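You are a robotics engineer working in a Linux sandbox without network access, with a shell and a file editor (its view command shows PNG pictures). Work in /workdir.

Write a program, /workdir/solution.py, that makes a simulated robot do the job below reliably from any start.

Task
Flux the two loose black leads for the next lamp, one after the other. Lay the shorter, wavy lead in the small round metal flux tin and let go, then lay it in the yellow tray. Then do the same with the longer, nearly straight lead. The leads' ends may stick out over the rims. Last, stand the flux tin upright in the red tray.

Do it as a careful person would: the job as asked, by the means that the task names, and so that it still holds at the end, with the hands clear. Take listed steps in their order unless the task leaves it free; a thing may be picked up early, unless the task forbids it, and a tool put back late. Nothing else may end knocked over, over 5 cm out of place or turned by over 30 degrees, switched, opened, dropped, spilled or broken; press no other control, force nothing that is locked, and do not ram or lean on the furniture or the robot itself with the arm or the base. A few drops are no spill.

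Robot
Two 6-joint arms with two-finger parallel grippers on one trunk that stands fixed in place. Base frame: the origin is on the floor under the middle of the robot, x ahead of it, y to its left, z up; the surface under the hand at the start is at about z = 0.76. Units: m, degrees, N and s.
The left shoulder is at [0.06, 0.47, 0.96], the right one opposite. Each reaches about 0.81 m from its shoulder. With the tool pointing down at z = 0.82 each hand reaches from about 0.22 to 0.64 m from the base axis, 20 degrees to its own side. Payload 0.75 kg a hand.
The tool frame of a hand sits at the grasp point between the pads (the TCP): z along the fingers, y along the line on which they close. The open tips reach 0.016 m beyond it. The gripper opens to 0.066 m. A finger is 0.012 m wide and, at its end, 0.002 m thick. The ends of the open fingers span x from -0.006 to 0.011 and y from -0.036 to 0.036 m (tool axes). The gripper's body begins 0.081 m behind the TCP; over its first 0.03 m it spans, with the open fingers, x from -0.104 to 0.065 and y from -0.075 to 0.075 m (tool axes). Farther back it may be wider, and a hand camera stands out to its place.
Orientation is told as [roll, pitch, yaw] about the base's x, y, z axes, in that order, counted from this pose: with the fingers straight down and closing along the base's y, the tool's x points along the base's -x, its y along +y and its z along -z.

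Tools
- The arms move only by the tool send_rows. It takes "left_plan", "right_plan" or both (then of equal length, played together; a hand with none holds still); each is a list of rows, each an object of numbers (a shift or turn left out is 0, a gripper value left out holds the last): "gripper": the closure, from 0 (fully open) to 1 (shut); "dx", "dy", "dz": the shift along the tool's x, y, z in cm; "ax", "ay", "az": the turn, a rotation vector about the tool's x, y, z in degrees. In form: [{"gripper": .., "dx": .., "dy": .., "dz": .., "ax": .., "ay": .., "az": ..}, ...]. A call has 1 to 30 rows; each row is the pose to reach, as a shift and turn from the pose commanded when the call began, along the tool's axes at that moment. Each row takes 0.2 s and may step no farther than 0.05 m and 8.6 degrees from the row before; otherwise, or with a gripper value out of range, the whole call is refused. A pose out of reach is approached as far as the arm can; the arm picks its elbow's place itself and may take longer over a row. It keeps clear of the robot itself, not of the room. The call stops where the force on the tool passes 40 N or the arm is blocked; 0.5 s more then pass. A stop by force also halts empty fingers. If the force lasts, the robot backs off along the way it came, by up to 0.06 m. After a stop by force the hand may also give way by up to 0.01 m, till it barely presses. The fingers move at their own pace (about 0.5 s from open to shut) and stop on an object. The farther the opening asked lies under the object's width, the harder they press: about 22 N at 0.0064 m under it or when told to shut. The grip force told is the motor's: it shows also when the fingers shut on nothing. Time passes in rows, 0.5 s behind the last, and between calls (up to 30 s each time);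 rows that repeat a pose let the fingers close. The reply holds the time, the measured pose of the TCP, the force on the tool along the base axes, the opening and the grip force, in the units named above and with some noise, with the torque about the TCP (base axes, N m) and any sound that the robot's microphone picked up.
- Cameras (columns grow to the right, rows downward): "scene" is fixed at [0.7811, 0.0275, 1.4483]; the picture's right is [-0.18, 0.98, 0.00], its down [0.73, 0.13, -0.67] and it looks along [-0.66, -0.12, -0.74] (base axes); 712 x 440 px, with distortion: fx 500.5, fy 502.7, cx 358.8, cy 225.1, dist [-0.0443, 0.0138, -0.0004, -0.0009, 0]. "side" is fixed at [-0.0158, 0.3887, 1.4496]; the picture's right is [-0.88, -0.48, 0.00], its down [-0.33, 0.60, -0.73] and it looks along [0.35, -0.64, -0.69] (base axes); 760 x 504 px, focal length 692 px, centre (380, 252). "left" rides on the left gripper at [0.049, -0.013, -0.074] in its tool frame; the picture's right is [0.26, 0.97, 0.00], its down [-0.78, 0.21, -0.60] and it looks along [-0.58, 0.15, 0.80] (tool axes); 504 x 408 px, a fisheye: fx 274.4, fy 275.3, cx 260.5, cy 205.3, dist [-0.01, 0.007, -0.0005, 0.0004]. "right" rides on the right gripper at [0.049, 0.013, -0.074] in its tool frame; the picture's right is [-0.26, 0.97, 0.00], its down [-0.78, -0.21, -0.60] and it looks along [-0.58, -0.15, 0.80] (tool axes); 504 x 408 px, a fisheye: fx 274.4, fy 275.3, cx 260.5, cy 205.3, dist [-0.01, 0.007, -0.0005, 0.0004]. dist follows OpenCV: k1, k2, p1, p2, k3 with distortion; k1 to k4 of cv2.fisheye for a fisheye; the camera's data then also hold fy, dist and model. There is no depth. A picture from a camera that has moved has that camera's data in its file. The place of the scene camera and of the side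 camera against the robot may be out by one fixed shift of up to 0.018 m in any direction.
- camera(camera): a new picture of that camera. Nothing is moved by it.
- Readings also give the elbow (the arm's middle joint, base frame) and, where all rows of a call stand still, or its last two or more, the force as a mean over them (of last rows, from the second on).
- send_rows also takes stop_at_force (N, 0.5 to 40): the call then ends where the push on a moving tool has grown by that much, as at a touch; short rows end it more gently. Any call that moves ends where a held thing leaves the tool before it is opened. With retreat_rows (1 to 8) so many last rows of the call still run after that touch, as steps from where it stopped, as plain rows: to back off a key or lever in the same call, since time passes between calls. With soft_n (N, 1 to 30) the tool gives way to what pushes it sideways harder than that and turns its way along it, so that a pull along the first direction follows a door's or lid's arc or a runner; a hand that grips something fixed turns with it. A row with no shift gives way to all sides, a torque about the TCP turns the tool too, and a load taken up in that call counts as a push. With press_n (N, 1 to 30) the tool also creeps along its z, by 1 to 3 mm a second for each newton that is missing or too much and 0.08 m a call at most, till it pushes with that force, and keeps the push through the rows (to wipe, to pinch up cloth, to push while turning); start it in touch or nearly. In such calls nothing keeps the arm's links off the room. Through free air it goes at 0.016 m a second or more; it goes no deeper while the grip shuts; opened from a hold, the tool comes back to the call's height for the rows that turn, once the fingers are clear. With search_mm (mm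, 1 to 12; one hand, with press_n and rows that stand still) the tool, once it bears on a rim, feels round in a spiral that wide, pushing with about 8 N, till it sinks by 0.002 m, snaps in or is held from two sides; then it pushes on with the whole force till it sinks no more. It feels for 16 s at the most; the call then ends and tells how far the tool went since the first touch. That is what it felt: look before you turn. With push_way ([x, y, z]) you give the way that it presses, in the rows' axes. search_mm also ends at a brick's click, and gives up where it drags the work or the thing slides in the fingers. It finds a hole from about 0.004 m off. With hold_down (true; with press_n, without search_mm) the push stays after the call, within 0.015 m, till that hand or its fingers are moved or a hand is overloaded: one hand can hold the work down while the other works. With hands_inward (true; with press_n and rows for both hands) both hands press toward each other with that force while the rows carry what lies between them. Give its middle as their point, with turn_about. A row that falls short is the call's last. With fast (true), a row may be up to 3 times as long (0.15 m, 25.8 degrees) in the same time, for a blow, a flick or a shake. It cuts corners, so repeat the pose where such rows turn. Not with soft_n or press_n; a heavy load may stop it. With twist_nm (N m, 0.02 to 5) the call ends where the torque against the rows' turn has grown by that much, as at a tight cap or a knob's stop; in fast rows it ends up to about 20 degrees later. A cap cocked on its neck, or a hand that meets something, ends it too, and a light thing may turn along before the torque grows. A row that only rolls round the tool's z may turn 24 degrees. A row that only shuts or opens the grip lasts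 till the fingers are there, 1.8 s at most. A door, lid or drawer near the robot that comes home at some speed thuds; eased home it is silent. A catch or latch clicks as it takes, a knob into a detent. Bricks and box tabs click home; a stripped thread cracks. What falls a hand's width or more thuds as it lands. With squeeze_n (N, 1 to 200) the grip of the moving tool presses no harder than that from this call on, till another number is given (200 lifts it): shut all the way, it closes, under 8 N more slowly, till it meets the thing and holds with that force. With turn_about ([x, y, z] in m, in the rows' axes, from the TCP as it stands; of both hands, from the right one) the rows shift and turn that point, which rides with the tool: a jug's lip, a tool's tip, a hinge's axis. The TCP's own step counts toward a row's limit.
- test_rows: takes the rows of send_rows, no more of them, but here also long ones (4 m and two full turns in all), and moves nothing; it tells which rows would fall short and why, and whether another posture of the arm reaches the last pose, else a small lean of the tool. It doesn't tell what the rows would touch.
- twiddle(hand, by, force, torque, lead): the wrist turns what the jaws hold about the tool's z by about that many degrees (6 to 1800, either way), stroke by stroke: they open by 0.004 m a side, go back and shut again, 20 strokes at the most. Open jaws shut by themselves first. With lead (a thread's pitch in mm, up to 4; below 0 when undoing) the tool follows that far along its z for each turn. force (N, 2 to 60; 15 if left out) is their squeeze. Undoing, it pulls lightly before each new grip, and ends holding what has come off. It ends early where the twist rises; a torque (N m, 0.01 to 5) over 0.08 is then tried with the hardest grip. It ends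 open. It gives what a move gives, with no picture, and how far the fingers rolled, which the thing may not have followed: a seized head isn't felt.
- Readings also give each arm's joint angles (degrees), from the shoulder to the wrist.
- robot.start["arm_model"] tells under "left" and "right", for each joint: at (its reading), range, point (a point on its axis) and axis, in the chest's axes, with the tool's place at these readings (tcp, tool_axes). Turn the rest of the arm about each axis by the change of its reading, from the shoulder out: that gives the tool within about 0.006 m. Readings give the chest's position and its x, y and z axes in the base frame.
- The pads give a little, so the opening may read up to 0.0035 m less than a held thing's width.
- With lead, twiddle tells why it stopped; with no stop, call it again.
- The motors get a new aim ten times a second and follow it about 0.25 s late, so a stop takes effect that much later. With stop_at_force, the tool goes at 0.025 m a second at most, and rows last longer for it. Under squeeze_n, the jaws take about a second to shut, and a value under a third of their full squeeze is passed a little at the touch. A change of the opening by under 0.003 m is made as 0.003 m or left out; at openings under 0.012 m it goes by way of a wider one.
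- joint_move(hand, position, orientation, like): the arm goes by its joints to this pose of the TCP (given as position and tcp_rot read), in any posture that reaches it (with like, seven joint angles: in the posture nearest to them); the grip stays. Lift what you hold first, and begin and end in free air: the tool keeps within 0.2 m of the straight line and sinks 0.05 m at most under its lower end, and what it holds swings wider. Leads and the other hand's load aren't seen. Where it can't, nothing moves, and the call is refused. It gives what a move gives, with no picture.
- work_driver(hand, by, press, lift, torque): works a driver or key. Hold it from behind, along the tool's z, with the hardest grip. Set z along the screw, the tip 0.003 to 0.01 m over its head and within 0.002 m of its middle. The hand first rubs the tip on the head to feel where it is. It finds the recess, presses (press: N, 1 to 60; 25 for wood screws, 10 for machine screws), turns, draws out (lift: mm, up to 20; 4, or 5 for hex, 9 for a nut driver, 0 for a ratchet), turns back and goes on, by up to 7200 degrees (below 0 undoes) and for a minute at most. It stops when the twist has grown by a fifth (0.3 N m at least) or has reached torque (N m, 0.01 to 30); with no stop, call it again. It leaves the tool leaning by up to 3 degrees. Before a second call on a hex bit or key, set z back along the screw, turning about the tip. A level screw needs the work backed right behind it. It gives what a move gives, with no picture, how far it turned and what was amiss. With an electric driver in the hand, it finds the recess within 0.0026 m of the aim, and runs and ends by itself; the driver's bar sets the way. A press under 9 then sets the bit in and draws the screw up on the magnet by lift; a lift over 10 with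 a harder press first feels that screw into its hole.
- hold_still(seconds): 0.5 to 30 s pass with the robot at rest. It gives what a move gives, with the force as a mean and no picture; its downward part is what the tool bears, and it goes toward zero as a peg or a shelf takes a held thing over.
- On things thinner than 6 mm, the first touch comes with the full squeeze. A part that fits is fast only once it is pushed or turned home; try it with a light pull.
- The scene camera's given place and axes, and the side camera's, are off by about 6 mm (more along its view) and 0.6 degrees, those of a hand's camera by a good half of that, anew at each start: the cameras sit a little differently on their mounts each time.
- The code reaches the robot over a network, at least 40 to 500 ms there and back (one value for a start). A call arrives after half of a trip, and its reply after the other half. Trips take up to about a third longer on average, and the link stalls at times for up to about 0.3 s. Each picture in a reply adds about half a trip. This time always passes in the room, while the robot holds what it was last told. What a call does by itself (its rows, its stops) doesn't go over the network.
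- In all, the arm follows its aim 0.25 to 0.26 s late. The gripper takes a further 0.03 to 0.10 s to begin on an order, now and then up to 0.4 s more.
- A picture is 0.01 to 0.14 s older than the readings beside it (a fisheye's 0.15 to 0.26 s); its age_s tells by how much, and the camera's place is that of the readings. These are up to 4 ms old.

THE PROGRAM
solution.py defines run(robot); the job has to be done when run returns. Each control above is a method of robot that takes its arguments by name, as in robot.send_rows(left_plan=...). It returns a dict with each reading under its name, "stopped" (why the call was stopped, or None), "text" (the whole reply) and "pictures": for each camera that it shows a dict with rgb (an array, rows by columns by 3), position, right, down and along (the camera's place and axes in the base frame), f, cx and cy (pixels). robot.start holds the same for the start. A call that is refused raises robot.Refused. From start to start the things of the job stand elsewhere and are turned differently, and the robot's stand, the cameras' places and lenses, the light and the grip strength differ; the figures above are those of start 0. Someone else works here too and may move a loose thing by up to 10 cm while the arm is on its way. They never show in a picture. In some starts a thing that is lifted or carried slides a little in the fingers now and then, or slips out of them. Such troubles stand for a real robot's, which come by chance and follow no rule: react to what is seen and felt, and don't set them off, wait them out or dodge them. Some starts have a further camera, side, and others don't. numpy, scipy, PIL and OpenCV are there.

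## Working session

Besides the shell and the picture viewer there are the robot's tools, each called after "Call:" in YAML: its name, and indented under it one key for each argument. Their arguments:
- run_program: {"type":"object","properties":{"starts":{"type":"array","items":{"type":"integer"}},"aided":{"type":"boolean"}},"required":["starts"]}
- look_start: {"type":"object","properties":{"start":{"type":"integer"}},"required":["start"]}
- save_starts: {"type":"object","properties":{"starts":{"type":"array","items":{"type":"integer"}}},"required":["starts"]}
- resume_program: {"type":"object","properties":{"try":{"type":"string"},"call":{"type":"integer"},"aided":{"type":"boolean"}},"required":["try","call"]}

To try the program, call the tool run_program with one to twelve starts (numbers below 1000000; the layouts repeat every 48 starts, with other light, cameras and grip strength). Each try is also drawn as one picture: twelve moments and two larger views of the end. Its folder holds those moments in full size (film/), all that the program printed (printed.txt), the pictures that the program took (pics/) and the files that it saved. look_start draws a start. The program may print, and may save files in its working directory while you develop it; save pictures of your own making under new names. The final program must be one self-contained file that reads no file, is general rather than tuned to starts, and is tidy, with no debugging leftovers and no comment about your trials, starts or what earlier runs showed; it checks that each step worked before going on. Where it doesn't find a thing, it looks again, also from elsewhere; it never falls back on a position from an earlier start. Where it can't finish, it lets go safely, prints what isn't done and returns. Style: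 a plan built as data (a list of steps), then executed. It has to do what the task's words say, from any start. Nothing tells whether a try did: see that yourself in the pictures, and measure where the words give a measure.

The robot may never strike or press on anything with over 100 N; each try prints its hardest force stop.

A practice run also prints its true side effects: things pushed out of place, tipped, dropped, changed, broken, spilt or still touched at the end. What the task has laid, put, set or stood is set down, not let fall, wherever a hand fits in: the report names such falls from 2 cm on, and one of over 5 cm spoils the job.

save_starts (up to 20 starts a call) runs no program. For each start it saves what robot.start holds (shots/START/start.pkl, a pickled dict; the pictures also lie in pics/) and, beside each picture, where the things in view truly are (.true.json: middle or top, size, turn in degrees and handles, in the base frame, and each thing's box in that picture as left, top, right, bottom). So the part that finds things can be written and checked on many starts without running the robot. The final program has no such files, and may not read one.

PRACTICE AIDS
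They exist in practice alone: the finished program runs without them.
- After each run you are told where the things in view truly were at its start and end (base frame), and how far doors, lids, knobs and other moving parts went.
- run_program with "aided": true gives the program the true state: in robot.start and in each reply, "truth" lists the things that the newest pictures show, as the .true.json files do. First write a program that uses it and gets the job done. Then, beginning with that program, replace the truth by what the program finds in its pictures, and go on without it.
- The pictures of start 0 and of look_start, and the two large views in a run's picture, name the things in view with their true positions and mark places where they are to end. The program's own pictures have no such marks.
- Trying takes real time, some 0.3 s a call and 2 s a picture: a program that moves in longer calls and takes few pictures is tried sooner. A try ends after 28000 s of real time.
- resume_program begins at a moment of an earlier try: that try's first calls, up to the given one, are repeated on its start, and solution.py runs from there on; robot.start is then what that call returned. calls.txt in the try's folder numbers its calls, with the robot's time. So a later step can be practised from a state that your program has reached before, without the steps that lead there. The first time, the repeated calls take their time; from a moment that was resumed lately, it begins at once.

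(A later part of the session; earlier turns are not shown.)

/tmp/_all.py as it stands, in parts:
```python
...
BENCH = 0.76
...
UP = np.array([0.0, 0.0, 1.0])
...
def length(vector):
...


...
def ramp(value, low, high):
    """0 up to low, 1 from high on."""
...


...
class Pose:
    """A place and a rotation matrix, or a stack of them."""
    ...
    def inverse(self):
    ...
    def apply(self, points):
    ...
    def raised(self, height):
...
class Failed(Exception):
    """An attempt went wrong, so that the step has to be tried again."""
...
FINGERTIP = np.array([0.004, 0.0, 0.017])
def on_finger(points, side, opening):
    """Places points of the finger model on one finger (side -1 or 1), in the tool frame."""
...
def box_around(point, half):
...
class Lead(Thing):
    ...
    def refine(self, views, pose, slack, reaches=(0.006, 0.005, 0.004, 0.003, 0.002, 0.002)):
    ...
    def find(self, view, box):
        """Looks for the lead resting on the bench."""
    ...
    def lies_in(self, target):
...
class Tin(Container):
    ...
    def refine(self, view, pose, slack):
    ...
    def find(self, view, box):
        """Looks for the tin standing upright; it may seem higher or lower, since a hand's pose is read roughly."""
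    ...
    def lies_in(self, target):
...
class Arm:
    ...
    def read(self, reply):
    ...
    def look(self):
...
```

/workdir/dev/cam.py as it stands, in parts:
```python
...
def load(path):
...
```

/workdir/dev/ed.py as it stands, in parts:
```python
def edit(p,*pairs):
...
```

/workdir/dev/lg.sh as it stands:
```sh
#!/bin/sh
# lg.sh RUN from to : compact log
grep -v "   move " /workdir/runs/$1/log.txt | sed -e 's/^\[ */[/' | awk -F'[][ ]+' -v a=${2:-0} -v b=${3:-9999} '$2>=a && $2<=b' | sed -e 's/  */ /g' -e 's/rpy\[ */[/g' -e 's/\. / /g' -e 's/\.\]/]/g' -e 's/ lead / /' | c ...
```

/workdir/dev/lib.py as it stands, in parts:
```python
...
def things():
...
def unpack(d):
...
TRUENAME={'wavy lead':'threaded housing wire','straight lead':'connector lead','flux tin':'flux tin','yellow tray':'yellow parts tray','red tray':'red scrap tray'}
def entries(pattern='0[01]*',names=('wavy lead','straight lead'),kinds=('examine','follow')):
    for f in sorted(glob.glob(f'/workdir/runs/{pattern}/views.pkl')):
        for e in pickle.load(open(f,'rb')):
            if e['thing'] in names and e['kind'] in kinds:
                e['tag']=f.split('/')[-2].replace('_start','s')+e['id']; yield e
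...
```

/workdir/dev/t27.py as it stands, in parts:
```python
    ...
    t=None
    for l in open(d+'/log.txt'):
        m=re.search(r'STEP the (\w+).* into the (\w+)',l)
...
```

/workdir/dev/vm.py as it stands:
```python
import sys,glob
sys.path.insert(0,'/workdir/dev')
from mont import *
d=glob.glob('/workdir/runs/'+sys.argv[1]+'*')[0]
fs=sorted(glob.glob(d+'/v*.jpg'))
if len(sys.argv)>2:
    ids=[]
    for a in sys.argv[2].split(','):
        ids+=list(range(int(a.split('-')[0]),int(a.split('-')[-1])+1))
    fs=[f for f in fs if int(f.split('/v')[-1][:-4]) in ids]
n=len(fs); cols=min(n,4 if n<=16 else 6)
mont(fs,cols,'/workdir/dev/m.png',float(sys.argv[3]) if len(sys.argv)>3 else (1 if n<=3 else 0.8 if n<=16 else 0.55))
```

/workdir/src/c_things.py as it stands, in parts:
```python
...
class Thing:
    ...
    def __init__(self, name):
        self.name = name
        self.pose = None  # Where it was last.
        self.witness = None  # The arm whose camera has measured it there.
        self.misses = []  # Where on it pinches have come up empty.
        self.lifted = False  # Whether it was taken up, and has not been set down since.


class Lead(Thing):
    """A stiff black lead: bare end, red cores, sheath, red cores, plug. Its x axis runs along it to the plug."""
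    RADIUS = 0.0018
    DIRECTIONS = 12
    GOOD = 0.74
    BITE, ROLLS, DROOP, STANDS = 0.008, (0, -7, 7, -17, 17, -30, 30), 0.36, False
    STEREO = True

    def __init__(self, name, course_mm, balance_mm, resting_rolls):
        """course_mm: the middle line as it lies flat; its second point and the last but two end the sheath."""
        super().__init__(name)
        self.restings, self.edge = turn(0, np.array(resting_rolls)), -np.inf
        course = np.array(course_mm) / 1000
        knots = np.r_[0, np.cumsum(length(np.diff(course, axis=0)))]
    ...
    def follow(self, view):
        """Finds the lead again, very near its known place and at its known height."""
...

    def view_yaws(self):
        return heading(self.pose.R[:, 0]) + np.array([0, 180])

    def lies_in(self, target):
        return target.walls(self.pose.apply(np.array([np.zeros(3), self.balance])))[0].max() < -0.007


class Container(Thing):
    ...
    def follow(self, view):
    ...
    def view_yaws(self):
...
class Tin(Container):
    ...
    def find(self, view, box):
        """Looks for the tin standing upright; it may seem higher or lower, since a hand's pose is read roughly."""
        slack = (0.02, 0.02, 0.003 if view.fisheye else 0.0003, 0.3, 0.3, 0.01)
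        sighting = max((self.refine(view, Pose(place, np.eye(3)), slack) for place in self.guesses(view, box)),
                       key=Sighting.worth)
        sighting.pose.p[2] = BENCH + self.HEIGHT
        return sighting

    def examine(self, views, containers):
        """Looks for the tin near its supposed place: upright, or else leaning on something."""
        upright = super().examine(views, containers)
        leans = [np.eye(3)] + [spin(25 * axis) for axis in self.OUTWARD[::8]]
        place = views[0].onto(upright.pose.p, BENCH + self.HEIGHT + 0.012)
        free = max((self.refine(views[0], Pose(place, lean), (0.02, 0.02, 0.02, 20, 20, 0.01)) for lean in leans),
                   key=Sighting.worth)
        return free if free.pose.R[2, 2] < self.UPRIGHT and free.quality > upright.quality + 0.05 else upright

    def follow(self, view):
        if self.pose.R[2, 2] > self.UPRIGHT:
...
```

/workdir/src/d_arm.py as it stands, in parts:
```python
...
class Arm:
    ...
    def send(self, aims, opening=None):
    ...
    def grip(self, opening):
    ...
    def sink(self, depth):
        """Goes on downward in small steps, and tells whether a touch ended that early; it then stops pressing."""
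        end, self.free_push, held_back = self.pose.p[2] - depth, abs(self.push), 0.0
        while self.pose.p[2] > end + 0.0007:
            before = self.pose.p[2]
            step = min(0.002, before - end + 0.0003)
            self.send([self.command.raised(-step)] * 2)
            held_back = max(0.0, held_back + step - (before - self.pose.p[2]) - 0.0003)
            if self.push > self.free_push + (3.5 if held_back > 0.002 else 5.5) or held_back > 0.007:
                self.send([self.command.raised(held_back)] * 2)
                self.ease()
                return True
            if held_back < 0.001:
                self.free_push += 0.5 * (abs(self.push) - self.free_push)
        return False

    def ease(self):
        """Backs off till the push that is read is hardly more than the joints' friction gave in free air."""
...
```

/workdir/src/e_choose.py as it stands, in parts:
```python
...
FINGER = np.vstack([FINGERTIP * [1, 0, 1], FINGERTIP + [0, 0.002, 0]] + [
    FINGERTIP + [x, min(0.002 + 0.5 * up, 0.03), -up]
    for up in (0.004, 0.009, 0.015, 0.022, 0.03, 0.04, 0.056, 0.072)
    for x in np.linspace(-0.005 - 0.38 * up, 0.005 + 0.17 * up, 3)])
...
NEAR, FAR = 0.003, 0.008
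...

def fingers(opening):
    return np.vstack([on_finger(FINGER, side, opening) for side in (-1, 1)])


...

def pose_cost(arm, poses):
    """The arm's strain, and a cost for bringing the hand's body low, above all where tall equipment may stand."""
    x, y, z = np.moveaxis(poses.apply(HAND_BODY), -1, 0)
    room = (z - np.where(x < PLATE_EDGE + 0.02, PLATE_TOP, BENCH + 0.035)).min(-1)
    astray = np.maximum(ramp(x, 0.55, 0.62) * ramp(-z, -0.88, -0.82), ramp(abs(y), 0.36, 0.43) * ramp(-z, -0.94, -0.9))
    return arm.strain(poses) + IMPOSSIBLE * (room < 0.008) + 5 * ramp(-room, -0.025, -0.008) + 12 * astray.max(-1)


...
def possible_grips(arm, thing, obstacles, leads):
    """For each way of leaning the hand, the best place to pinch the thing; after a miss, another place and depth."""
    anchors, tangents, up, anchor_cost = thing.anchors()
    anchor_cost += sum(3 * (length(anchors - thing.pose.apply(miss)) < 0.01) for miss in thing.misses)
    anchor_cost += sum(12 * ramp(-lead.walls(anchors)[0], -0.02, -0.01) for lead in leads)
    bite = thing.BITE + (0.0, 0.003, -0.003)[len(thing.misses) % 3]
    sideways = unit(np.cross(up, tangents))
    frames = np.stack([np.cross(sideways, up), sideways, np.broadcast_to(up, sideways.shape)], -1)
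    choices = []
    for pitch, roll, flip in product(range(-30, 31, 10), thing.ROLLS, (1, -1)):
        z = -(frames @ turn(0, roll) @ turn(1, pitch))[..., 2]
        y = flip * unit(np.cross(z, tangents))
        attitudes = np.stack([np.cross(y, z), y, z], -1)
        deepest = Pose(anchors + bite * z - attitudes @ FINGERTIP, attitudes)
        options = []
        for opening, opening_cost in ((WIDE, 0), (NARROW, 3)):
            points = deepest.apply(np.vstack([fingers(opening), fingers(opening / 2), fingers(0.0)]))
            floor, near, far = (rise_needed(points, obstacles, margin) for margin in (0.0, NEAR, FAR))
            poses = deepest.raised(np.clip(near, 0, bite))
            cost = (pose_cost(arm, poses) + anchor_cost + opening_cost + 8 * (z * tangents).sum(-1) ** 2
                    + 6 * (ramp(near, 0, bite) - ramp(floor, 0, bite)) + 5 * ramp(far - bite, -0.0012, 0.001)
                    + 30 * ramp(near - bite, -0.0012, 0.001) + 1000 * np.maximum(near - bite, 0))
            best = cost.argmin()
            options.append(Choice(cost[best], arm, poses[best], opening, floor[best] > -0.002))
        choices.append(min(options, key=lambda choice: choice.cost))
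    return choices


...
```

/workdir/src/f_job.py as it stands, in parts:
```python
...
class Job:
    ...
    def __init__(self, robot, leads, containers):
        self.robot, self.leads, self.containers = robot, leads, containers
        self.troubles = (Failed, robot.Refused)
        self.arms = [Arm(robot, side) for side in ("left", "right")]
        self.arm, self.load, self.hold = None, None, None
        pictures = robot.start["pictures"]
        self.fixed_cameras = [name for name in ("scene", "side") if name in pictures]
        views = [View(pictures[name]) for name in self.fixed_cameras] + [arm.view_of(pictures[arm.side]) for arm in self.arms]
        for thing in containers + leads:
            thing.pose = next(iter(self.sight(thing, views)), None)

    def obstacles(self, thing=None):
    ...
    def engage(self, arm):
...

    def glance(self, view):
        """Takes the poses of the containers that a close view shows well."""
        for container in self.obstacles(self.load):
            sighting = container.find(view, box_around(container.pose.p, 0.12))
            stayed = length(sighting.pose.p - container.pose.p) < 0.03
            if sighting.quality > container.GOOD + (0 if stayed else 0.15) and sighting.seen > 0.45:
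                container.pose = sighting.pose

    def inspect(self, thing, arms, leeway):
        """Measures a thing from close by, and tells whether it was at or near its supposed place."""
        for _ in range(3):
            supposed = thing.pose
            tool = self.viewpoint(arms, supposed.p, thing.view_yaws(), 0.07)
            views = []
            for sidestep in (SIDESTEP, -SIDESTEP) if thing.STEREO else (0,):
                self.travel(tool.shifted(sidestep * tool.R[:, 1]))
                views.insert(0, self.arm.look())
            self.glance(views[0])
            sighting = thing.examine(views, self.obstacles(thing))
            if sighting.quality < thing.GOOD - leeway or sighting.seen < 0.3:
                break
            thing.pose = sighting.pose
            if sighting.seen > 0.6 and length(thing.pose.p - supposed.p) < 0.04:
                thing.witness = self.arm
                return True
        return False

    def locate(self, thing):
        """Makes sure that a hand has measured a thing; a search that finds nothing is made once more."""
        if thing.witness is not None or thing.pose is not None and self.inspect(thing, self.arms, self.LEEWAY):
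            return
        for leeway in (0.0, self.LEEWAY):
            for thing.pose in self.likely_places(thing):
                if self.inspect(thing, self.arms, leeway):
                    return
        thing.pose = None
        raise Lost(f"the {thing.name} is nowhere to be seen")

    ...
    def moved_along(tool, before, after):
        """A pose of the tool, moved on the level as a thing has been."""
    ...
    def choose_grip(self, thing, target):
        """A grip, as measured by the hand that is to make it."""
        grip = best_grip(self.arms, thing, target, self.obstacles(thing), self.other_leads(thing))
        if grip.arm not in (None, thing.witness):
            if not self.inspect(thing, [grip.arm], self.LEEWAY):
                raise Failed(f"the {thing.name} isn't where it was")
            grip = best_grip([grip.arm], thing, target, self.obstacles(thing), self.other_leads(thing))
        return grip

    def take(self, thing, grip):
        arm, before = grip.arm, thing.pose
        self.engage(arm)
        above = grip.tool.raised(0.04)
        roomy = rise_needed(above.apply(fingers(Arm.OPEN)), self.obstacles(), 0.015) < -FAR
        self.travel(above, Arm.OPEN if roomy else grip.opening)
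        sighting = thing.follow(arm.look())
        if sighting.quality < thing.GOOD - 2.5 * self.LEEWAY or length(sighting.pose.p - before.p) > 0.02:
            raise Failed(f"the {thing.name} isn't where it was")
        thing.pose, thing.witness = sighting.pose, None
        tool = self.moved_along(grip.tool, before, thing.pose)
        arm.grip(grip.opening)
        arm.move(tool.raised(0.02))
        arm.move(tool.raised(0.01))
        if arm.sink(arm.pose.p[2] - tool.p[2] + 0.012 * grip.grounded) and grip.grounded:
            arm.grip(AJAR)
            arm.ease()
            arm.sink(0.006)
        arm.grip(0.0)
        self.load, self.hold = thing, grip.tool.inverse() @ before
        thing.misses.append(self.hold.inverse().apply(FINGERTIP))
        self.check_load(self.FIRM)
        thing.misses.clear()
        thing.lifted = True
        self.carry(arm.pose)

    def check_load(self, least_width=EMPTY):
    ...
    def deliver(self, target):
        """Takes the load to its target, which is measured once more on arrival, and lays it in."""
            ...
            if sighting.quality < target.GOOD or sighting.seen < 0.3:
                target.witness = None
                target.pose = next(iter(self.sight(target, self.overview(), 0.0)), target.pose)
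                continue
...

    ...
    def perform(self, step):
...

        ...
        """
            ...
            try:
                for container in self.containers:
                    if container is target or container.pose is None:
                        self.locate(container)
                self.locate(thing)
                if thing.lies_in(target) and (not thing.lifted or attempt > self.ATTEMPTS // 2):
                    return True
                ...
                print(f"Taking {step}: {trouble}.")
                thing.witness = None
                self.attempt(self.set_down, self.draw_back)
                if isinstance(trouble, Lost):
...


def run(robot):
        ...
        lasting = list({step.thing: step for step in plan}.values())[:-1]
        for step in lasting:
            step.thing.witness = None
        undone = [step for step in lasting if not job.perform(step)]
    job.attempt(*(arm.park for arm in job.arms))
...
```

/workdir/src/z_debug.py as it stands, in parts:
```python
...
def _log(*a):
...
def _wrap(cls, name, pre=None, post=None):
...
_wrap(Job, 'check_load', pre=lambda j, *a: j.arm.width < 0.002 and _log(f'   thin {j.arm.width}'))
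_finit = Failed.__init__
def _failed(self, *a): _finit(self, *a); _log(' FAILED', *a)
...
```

View /workdir/dev/m.png

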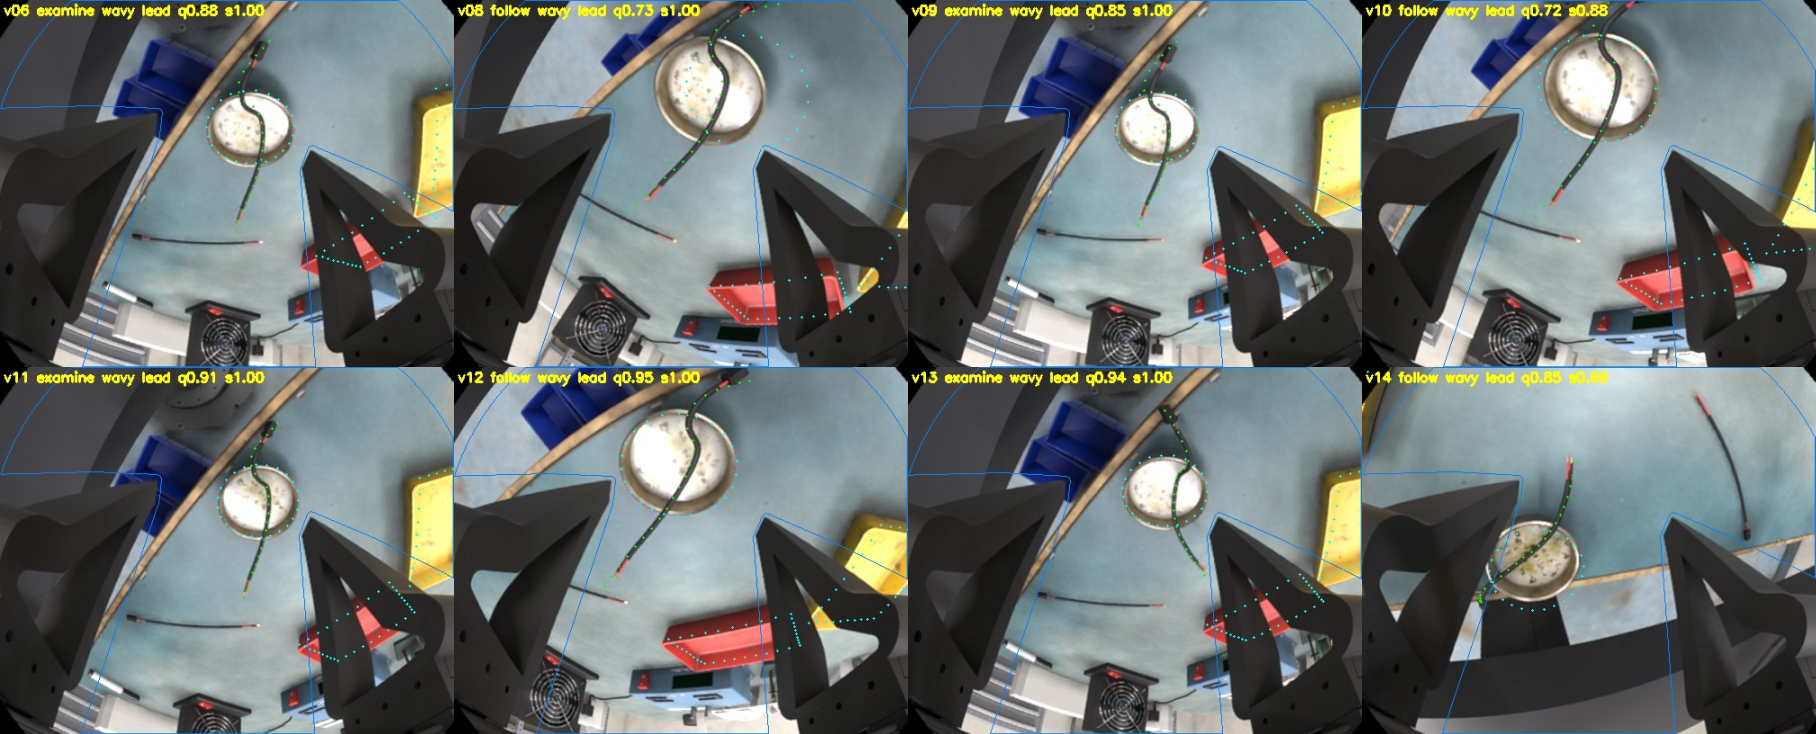

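```bash
cd /workdir/dev && cat ed.py && cat > /tmp/e1.py <<'EOF'
import sys; sys.path.insert(0,'/workdir/dev')
from ed import edit
edit('src/c_things.py',
('''        self.witness = None  # The arm whose camera has measured it there.
        self.misses = []  # Where on it pinches have come up empty.
''','''        self.misses = []  # Where on it pinches have failed.
        self.deeper = 0.0  # How much deeper than usual the next pinch has to reach.
'''))
edit('src/d_arm.py',
('''        end, self.free_push, held_back = self.pose.p[2] - depth, abs(self.push), 0.0
        while self.pose.p[2] > end + 0.0007:
''','''        end, self.free_push, held_back, touched = self.pose.p[2] - depth, abs(self.push), 0.0, False
        while not touched and self.pose.p[2] > end + 0.0007:
'''),
('''            if self.push > self.free_push + (3.5 if held_back > 0.002 else 5.5) or held_back > 0.007:
                self.send([self.command.raised(held_back)] * 2)
                self.ease()
                return True
            if held_back < 0.001:
                self.free_push += 0.5 * (abs(self.push) - self.free_push)
        return False
''','''            touched = self.push > self.free_push + (3.5 if held_back > 0.002 else 5.5) or held_back > 0.007
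            if held_back < 0.001 and not touched:
                self.free_push += 0.5 * (abs(self.push) - self.free_push)
        if touched or held_back > 0.002:
            self.send([self.command.raised(held_back)] * 2)
            self.ease()
        return touched
'''))
edit('src/e_choose.py',
('''def fingers(opening):
    return np.vstack([on_finger(FINGER, side, opening) for side in (-1, 1)])
''','''def fingers(*openings, part=FINGER):
    return np.vstack([on_finger(part, side, opening) for opening in openings for side in (-1, 1)])
'''),
('''def pose_cost(arm, poses):''','''def wall_distance(points, obstacles):
    """How near sets of points come to the obstacles' walls, from the side or from above."""
    walls = (obstacle.walls(points) for obstacle in (FarCorners, *obstacles))
    return np.min([np.hypot(outside, np.maximum(points[..., 2] - rim, 0)) for outside, rim, _ in walls], (0, -1))


def pose_cost(arm, poses):'''),
('''"""For each way of leaning the hand, the best place to pinch the thing; after a miss, another place and depth."""''',
 '''"""For each way of leaning the hand, the best place to pinch the thing, with the fingertips clear of rims."""'''),
('''    bite = thing.BITE + (0.0, 0.003, -0.003)[len(thing.misses) % 3]
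''','''    bite = thing.BITE + thing.deeper
'''),
('''            points = deepest.apply(np.vstack([fingers(opening), fingers(opening / 2), fingers(0.0)]))
''','''            closing = opening, opening / 2, 0.0
            points = deepest.apply(fingers(*closing))
'''),
('''            cost = (pose_cost(arm, poses) + anchor_cost + opening_cost + 8 * (z * tangents).sum(-1) ** 2
''','''            to_wall = wall_distance(poses.apply(fingers(*closing, part=FINGER[:5])), obstacles)
            cost = (pose_cost(arm, poses) + anchor_cost + opening_cost + 8 * (z * tangents).sum(-1) ** 2
                    + 12 * ramp(-to_wall, -FAR, -0.002) ** 2
'''))
edit('src/f_job.py',
('''        self.arm, self.load, self.hold = None, None, None
''','''        self.arm, self.load, self.hold = None, None, None
        self.in_doubt = list(containers)
'''),
('''                thing.witness = self.arm
''',''),
('''        """Makes sure that a hand has measured a thing; a search that finds nothing is made once more."""
        if thing.witness is not None or thing.pose is not None and self.inspect(thing, self.arms, self.LEEWAY):
''','''        """Has a hand measure a thing, wherever it is; a search that finds nothing is made once more."""
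        if thing.pose is not None and self.inspect(thing, self.arms, self.LEEWAY):
'''),
('''        if grip.arm not in (None, thing.witness):''','''        if grip.arm not in (None, self.arm):'''),
('''        arm, before = grip.arm, thing.pose
        self.engage(arm)
''','''        arm, before = self.arm, thing.pose
'''),
('''        thing.pose, thing.witness = sighting.pose, None
''','''        thing.pose = sighting.pose
'''),
('''        thing.misses.append(self.hold.inverse().apply(FINGERTIP))
        self.check_load(self.FIRM)
        thing.misses.clear()
        thing.lifted = True
''','''        if not self.FIRM < arm.width < self.THICKEST:
            thing.note_miss(self.hold.inverse().apply(FINGERTIP), too_shallow=arm.width <= self.EMPTY)
        self.check_load(self.FIRM)
        thing.note_lift()
'''),
('''                target.witness = None
''',''),
('''                for container in self.containers:
                    if container is target or container.pose is None:
                        self.locate(container)
                self.locate(thing)
''','''                while self.in_doubt:
                    self.locate(self.in_doubt.pop(0))
                self.locate(thing)
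'''),
('''                thing.witness = None
                self.attempt''','''                self.in_doubt = list(self.containers)
                self.attempt'''),
('''        for step in lasting:
            step.thing.witness = None
''',''))
edit('src/c_things.py',
('''        self.lifted = False  # Whether it was taken up, and has not been set down since.
''','''        self.lifted = False  # Whether it was taken up, and has not been set down since.

    def note_miss(self, place, too_shallow):
        """Fingers that shut on nothing were too high; those that hold loosely have the thing too far up."""
        self.misses.append(place)
        self.deeper += 0.003 if too_shallow else -0.003
        if not -0.004 < self.deeper < 0.007:
            self.deeper = 0.0

    def note_lift(self):
        self.misses, self.deeper, self.lifted = [], 0.0, True
'''))
EOF
cd /workdir && python /tmp/e1.py && grep -n witness src/*.py dev/stress.py; cat dev/stress.py; sh dev/build.sh
```

```text
def edit(p,*pairs):
    p='/workdir/'+p
    s=open(p).read()
    for a,b in pairs:
        assert s.count(a)==1,(p,a,s.count(a))
        s=s.replace(a,b)
    open(p,'w').write(s)

# ---- stress: every step is done twice
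_lay0 = Job.lay_down; _twice = set()
def _lay2(self, release):
    th = self.load; _lay0(self, release); key = (th.name, _S.get('step'))
    if key not in _twice: _twice.add(key); th.lifted = True
Job.lay_down = _lay2
_perf0 = Job.perform
def _perf2(self, step): _S['step'] = str(step); return _perf0(self, step)
Job.perform = _perf2
1453 solution.py
```

```bash
cd /workdir/dev && time python t28.py '01[2-6]*' 012s10v07,012s12v05,012s18v07,012s33v07,013s15v07,013s15v12,013s8v16,014s16v25,014s17v27,014s23v05,016s15v07,016s24v17,016s26v14,016s31v05,016s31v15,016s31v16,016s26v06,013s14v06
```

```text
012s10v07 wavy l cost 22.9 open 0.022 gr 0 r 42 tipz 786 bite 7.3 gap 7.2 all 7.8 anchor [-39. -16.  -6.] lean 12
012s12v05 wavy l cost 24.0 open 0.022 gr 0 r 32 tipz 790 bite 6.8 gap 7.1 all 9.5 anchor [-29. -16.  -7.] lean 7
012s18v07 wavy l cost 19.7 open 0.014 gr 0 r 12 tipz 776 bite 6.7 gap 6.2 all 3.0 anchor [  4. -12.  -5.] lean 7
012s33v07 wavy l cost 21.1 open 0.014 gr 0 r 12 tipz 777 bite 6.8 gap 6.1 all 2.6 anchor [  4. -13.  -5.] lean 12
013s14v06 wavy l cost 17.8 open 0.014 gr 0 r 9 tipz 774 bite 8.0 gap 8.6 all 4.1 anchor [  5. -13.  -6.] lean 7
013s15v07 wavy l cost 21.2 open 0.022 gr 0 r 51 tipz 771 bite 7.9 gap 9.4 all 7.9 anchor [48.  7. -6.] lean 12
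013s15v12 wavy l cost 20.9 open 0.022 gr 0 r 51 tipz 773 bite 7.9 gap 9.0 all 7.2 anchor [48.  7. -6.] lean 10
013s8v16 straight l cost 22.4 open 0.022 gr 0 r 6 tipz 780 bite 8.0 gap 10.0 all 7.8 anchor [ 8. -4.  1.] lean 7
014s16v25 straight l cost 22.8 open 0.022 gr 0 r 6 tipz 779 bite 7.8 gap 8.0 all 6.5 anchor [ 7. -3.  2.] lean 10
014s17v27 straight l cost 23.7 open 0.022 gr 0 r 6 tipz 778 bite 8.0 gap 8.6 all 8.6 anchor [-3. -3.  3.] lean 7
014s23v05 wavy r cost 25.4 open 0.022 gr 0 r 42 tipz 783 bite 7.2 gap 7.3 all 7.6 anchor [41. 14. -8.] lean 12
016s15v07 wavy l cost 20.9 open 0.014 gr 0 r 15 tipz 785 bite 8.0 gap 5.3 all 5.3 anchor [ -0. -11.  -8.] lean 12
016s24v17 straight l cost 17.6 open 0.022 gr 0 r 8 tipz 780 bite 8.0 gap 9.1 all 8.1 anchor [-3. 11. -4.] lean 12
016s26v06 wavy l cost 18.5 open 0.014 gr 0 r 10 tipz 777 bite 8.0 gap 8.4 all 5.7 anchor [  8. -12.  -5.] lean 10
016s26v14 straight l cost 22.3 open 0.022 gr 0 r 8 tipz 779 bite 8.0 gap 8.4 all 7.5 anchor [ 1. -4.  1.] lean 0
016s31v05 wavy r cost 22.8 open 0.014 gr 0 r 10 tipz 774 bite 7.9 gap 7.9 all 2.8 anchor [  6. -12.  -6.] lean 12
016s31v15 straight l cost 24.5 open 0.022 gr 0 r 43 tipz 779 bite 8.0 gap 7.6 all 9.6 anchor [35. -5.  1.] lean 10
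016s31v16 straight l cost 24.2 open 0.022 gr 0 r 42 tipz 783 bite 7.9 gap 8.1 all 9.8 anchor [31. -4.  3.] lean 10
real	1m17.976s
user	1m15.339s
sys	0m1.604s
```

```bash
cd /workdir/dev && python audit.py 016; python vm.py 016_start31 3-7,13-16 0.8; sh lg.sh 016_start31 20 60 170 | grep -v "grip\|sink"
```

```text
016_start15 w>f: Tl L ok d4 z26(11..40)|w>y: Tl v09q0.62 L ok d6 z11(4..18)|s>f: Tr L ok d9 z18(7..29)|s>y: Tl L ok d9 z31(27..36)|f>r: Tr L ok d8 z15(4..27)|w>y: ok d6 z11(4..17)|s>y: ok d9 z31(27..36)
016_start17 w>f: Tl L ok d3 z26(0..53)|w>y: Tl v08q0.73 !wavy isn't in fingers! Tl v10q0.72 !wavy isn't in fingers! Tl !wavy isn't in fingers! Tl L ok d3 z18(3..32)|s>f: Tr L ok d2 z19(10..29)|s>y: Tl L ok d5 z27(18..35)|f>r: Tr L ok d3 z15(4..27)|w>y: ok d3 z18(3..32)|s>y: ok d5 z27(18..35)
016_start24 w>f: Tl L ok d1 z26(0..52)|w>y: Tl L ok d7 z9(3..15)|s>f: Tr THUD !right arm was stopped:! !straight isn't in fing! Tr L ok d5 z18(8..29)|s>y: Tl L !left arm was stopped: ! !straight isn't in fing! Tl L ok d16 z21(4..38)|f>r: Tr !right arm was stopped:! !flux tin isn't in fing! Tr L ok d7 z15(4..27)|w>y: ok d8 z9(3..15)|s>y: ok d16 z21(4..38)
016_start25 w>f: Tr L ok d8 z24(0..48)|w>y: Tr L [v09 y moved 7] ok d18 z22(4..41)|s>f: Tr L ok d9 z18(7..29)|s>y: Tr L ok d12 z31(21..40)|f>r: Tr L ok d9 z15(4..27)|w>y: ok d23 z18(3..33)|s>y: ok d12 z31(21..40)
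016_start26 w>f: Tl L ok d3 z27(0..53)|w>y: Tl L ok d3 z18(3..33)|s>f: Tr L ok d3 z18(8..29)|s>y: Tl L ok d0 z28(20..36)|f>r: Tr L ok d3 z15(4..27)|w>y: ok d3 z18(3..33)|s>y: ok d0 z28(20..36)
016_start27 w>f: Tl L ok d4 z26(0..53)|w>y: Tl L ok d6 z9(4..15)|s>f: Tr L ok d2 z18(7..29)|s>y: Tl L ok d8 z27(18..35)|f>r: Tr L ok d2 z15(4..27)|w>y: ok d6 z9(4..15)|s>y: ok d8 z27(18..35)
016_start28 w>f: Tl L v06q0.73 ok d5 z26(0..52)|w>y: Tl !wavy isn't in fingers! [v09 f moved 123] [v09 r moved 16] Tl !wavy isn't in fingers! Tl !wavy isn't in fingers! Tl !wavy isn't in fingers! Tl !wavy isn't in fingers! Tl !wavy isn't in fingers! Tl !wavy isn't in fingers! Tl v22q0.73 !wavy isn't in fingers!
016_start31 w>f: Tr L ok d1 z26(0..51)|w>y: Tl L ok d7 z11(4..19)|s>f: Tr L ok d6 z18(7..29)|s>y: Tl [v18 f moved 7] L ok d17 z23(13..34)|f>r: Tr !flux tin isn't where i! Tr L ok d3 z15(4..27)|w>y: ok d7 z11(4..18)|s>y: ok d17 z23(13..34)
[29 65.4] v04 follow flux tin q0.97 s0.81 (281,-116,783.0) [0 0 0] d[0 0 0] 0.1s TRUE [ 281 -115 771] yaw 61.0 tilt 0 z [0.76, 0.783]
[29 65.4] lay cost 21.0 (289,-118,801.0) [-0 -0 88] open 0.022 thing (279,-118,786.3) [0 0 70] width 0.003
[40 83.5] v05 examine wavy q0.97 s1.00 (283,-117,787.1) [34 14 75] d[ 2 2 -1] 1.1s TRUE [ 282 -115 786] yaw 78.0 tilt 0 z [0.76, 0.811]
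[40 83.5] result True
[40 83.5] STEP the wavy into the yellow tray
[42 89.3] v06 examine yellow tray q0.95 s0.98 (362,86,788.0) [0 0 74] d[0 0 0] 0.2s TRUE [362 85 774] yaw 74.0 tilt 0 z [0.76, 0.788]
[47 108.8] v07 examine wavy q0.89 s1.00 (286,-91,786.4) [36 15 80] d[ 3 26 -1] 1.2s TRUE [ 282 -115 786] yaw 78.0 tilt 0 z [0.76, 0.811]
[47 108.8] take left cost 25.1 (296,-92,790.8) [-0 -20 -87] open 0.014 grounded False anchor [ 2 -16 -4]
[49 115.8] v08 follow wavy q0.82 s0.94 (286,-97,786.0) [37 13 80] d[ 1 -6 -0] 0.1s TRUE [ 282 -115 786] yaw 78.0 tilt 0 z [0.76, 0.811]
```

View /workdir/dev/m.png

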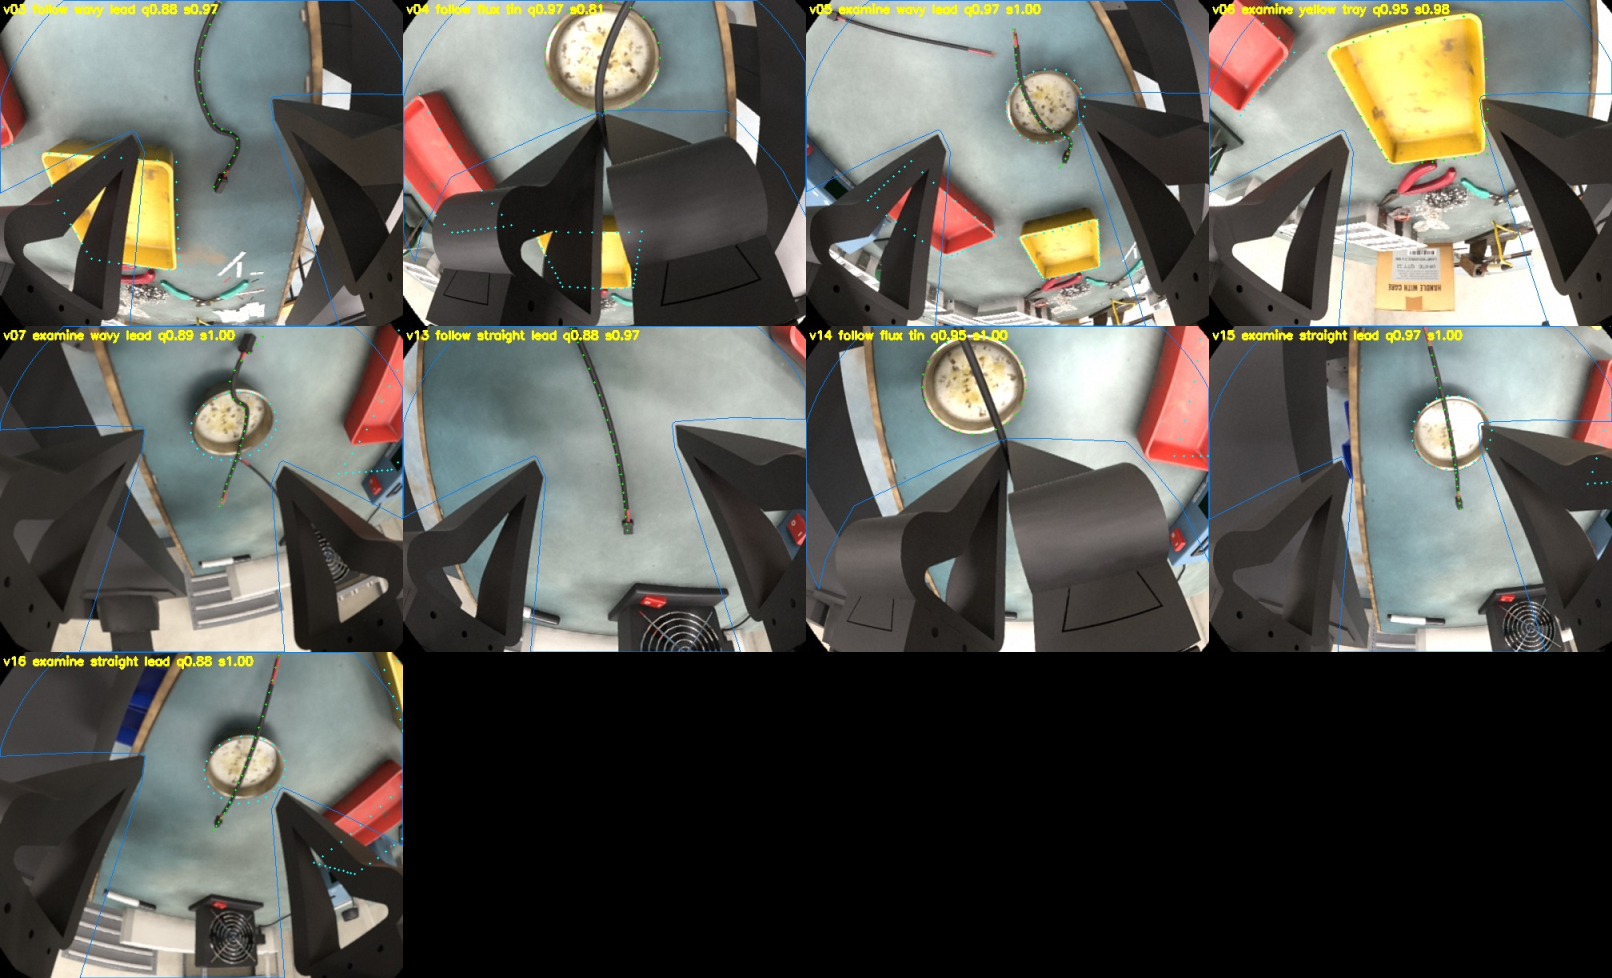

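```bash
cd /workdir/dev && cat > t29.py <<'EOF'
from lib import *
import re
T=things(); tin=T['flux tin']; rows=[]
for d in sorted(glob.glob('/workdir/runs/01[3-6]*')):
    V={e['id']:e for e in pickle.load(open(d+'/views.pkl','rb'))}
    L=open(d+'/log.txt').read().split('\n')
    for i,l in enumerate(L):
        m=re.search(r'(v\d+) follow (\w+) lead',l)
        if not m: continue
        e=V[m[1]]; th=T[TRUENAME[e['thing']]]; th.pose=Pose(*e['after']); tin.pose=Pose(*e['containers']['flux tin'])
        if not th.lies_in(tin) or '016_start28' in d and m[1]>'v08': continue
        v=unpack(e['views'][0]); s=tin.find(v,box_around(tin.pose.p,0.03))
        f=tin.refine(v,s.pose,(0.02,0.02,0.02,0.3,0.3,0.01)); f=tin.refine(v,f.pose,(0.02,0.02,0.02,0.3,0.3,0.01))
        rest=' '.join(L[i+1:i+9]); w=re.search(r'grip 0.0 -> (\S+)',rest); tz=re.search(r'touch=(\w+) tipz=(\S+)',rest); side=re.findall(r' take (\w)',' '.join(L[max(0,i-6):i]))
        if not w or not tz: continue
        print(d.split('/')[-1].replace('_start','s'),m[1],m[2][0],side[-1:],'q%.2f s%.2f'%(f.quality,f.seen),'rim %+.1f'%(f.pose.p[2]*1000-783),'tipz',tz[2],tz[1][0],'w',w[1],'shift',((f.pose.p-tin.pose.p)[:2]*1000).round(0),'lead',((e['after'][0]-e['before'][0])[:2]*1000).round(0))
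EOF
python t29.py > /tmp/t29.txt; grep " s \[" /tmp/t29.txt | sort -k8 -g | awk '{print $1,$2,$4,$5,$6,$8,$10,$11,$13}' | column -c 200; echo; grep " w \[" /tmp/t29.txt | sort -k8 -g | awk '{print $1,$2,$4,$5,$6,$8,$10,$11,$13}' | column -c 200
```

```text
bash: column: command not found
bash: column: command not found
```

```bash
cd /workdir/dev && for k in s w; do grep " $k \[" /tmp/t29.txt | tr -d "[]'" | sort -k8 -g | awk '{printf "%s %s %s %s rim%s tz%s%s w%.1f | ", substr($1,2),$2,$4,substr($6,2),$8,$10-760,$11,$13*1000} NR%4==0{print ""}'; echo; echo; done
```

```text
16s31 v17 l 1.00 rim-4.5 tz22.6T w3.0 | 13s15 v38 l 1.00 rim-3.2 tz17.6F w2.9 | 14s20 v23 r 1.00 rim-2.2 tz16.4F w3.1 | 14s19 v22 r 0.96 rim-1.8 tz16.4F w3.1 | 
15s3 v16 r 1.00 rim-1.7 tz13.3F w1.3 | 13s9 v17 l 1.00 rim-1.0 tz15F w3.0 | 16s27 v17 l 1.00 rim-0.8 tz18.7F w3.1 | 16s15 v18 l 1.00 rim-0.7 tz17.8F w2.9 | 
14s20 v27 l 1.00 rim+0.2 tz14.7F w3.1 | 14s23 v27 r 1.00 rim+0.4 tz12.5F w0.8 | 13s11 v14 r 0.92 rim+0.6 tz19.2F w3.0 | 13s13 v17 l 1.00 rim+0.6 tz16.9F w3.0 | 
14s23 v22 r 1.00 rim+0.6 tz15.4F w3.0 | 14s23 v25 r 1.00 rim+0.7 tz14.8F w0.4 | 16s17 v23 l 1.00 rim+0.7 tz17.8F w2.8 | 16s25 v14 r 1.00 rim+0.7 tz17.3F w2.9 | 
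14s17 v24 r 1.00 rim+0.9 tz16.9F w2.8 | 13s10 v19 l 0.88 rim+1.0 tz24.7F w2.9 | 13s8 v17 l 1.00 rim+1.1 tz17.6F w2.9 | 16s24 v19 l 1.00 rim+1.1 tz19.6F w2.9 | 
14s17 v28 l 0.90 rim+1.4 tz13.5F w1.1 | 16s26 v16 l 1.00 rim+1.5 tz17.7F w2.6 | 13s29 v16 l 0.98 rim+2.6 tz19.2F w3.0 | 13s14 v19 l 1.00 rim+2.8 tz17.8F w2.7 | 
15s29 v18 l 0.98 rim+2.8 tz14.8F w0.7 | 15s29 v16 l 1.00 rim+3.0 tz15.6F w0.5 | 15s14 v19 l 1.00 rim+3.2 tz16.9F w1.3 | 14s19 v26 l 0.94 rim+4.2 tz15.4F w1.0 | 
15s32 v18 r 0.92 rim+9.1 tz14.5F w1.0 | 

13s15 v09 l 0.90 rim-7.1 tz10.7F w0.0 | 16s17 v14 l 0.73 rim-6.8 tz32.5F w2.5 | 13s15 v13 l 1.00 rim-5.1 tz11.3F w2.3 | 16s15 v09 l 1.00 rim-3.8 tz24.5F w3.4 | 
14s16 v07 r 1.00 rim-2.5 tz9.6F w2.9 | 14s20 v12 l 1.00 rim-2.4 tz10.4T w3.3 | 16s31 v08 l 1.00 rim-2.3 tz14F w3.6 | 16s17 v08 l 1.00 rim-2.0 tz20.6F w0.0 | 
16s27 v08 l 1.00 rim-2.0 tz14.8F w3.5 | 13s15 v11 l 0.58 rim-1.8 tz11.7T w0.0 | 14s17 v13 l 0.90 rim-1.3 tz15.2F w3.1 | 14s24 v08 r 0.94 rim-0.7 tz9.7T w2.6 | 
15s3 v09 r 1.00 rim-0.7 tz12.1F w3.3 | 13s9 v09 l 1.00 rim-0.6 tz16.6F w3.0 | 14s20 v08 l 0.98 rim-0.6 tz15.3F w3.3 | 14s19 v06 r 1.00 rim-0.2 tz11.7F w2.7 | 
13s11 v07 r 1.00 rim-0.0 tz15.5F w3.0 | 16s17 v10 l 1.00 rim+0.0 tz22.3F w0.0 | 14s19 v11 l 0.98 rim+0.1 tz12.7T w3.1 | 14s23 v10 r 1.00 rim+0.2 tz9.3T w3.0 | 
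13s10 v10 l 1.00 rim+0.3 tz13.3T w2.9 | 14s24 v13 l 1.00 rim+0.3 tz10T w2.9 | 14s23 v06 r 0.81 rim+0.5 tz22.7F w3.4 | 16s24 v08 l 1.00 rim+0.5 tz14.8F w3.5 | 
13s8 v08 l 0.90 rim+0.7 tz13.4F w2.9 | 16s26 v08 l 1.00 rim+0.9 tz17.7F w2.9 | 13s13 v08 l 1.00 rim+1.2 tz28.6F w2.6 | 16s25 v07 r 1.00 rim+1.6 tz14.2F w2.6 | 
16s17 v12 l 1.00 rim+1.8 tz20.2F w0.0 | 13s14 v08 l 0.71 rim+2.0 tz16.8F w2.5 | 14s17 v08 r 0.98 rim+2.1 tz10.4T w0.8 | 14s16 v12 l 1.00 rim+2.2 tz12.3T w1.3 | 
15s14 v08 l 0.73 rim+3.2 tz14.5F w2.5 | 13s29 v08 l 0.94 rim+3.8 tz16T w2.5 | 15s29 v08 l 0.94 rim+3.8 tz16.4T w3.0 | 16s28 v08 l 0.77 rim+5.4 tz22.2F w0.6 | 
15s32 v07 r 1.00 rim+5.8 tz20.9F w2.6 | 
```

```bash
cat > /tmp/e2.py <<'EOF'
import sys; sys.path.insert(0,'/workdir/dev')
from ed import edit
edit('src/c_things.py',
('''    def view_yaws(self):
        return np.arange(0, 360, 15)
''','''    def view_yaws(self):
        return np.arange(0, 360, 15)

    def seeming_rise(self, view, point):
        """How much too high a hand's picture shows what lies at a point, as far as this container tells."""
        return 0.0
'''),
('''        sighting.pose.p[2] = BENCH + self.HEIGHT
        return sighting

    def examine(self, views, containers):
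        """Looks for the tin near''','''        sighting.pose.p[2] = BENCH + self.HEIGHT
        return sighting

    def seeming_rise(self, view, point):
        sighting = self.find(view, box_around(self.pose.p, 0.04))
        if sighting.quality < self.GOOD or sighting.seen < 0.6 or length((point - sighting.pose.p)[:2]) > 0.05:
            return 0.0
        for _ in range(2):
            sighting = self.refine(view, sighting.pose, (0.02, 0.02, 0.02, 0.3, 0.3, 0.01))
        return np.clip(sighting.pose.p[2] - BENCH - self.HEIGHT, -0.009, 0.009)

    def examine(self, views, containers):
        """Looks for the tin near'''),
('0.008, (0, -7, 7','0.0075, (0, -7, 7'))
edit('src/f_job.py',
('''    def glance(self, view):''','''    def close_look(self, thing):
        """The hand's view of a thing, put right in height where the tin's size tells, and the error in that height."""
        view = self.arm.look()
        rise = sum(container.seeming_rise(view, thing.pose.p) for container in self.obstacles())
        view.eye -= rise * UP
        return view, rise

    def glance(self, view):'''),
('''                views.insert(0, self.arm.look())
''','''                views.insert(0, self.close_look(thing)[0])
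'''),
('''        sighting = thing.follow(arm.look())
''','''        view, rise = self.close_look(thing)
        sighting = thing.follow(view)
'''),
('''        tool = self.moved_along(grip.tool, before, thing.pose)
        arm.grip(grip.opening)''','''        tool = self.moved_along(grip.tool, before, thing.pose).raised(rise)
        arm.grip(grip.opening)'''))
edit('src/z_debug.py',
("_finit = Failed.__init__","_wrap(Job, 'close_look', post=lambda j, r, th: r[1] and _log(f'   rise {r[1]*1000:.1f}'))\n_finit = Failed.__init__"))
EOF
cd /workdir && python /tmp/e2.py && sh dev/build.sh
```

```text
1474 solution.py
```

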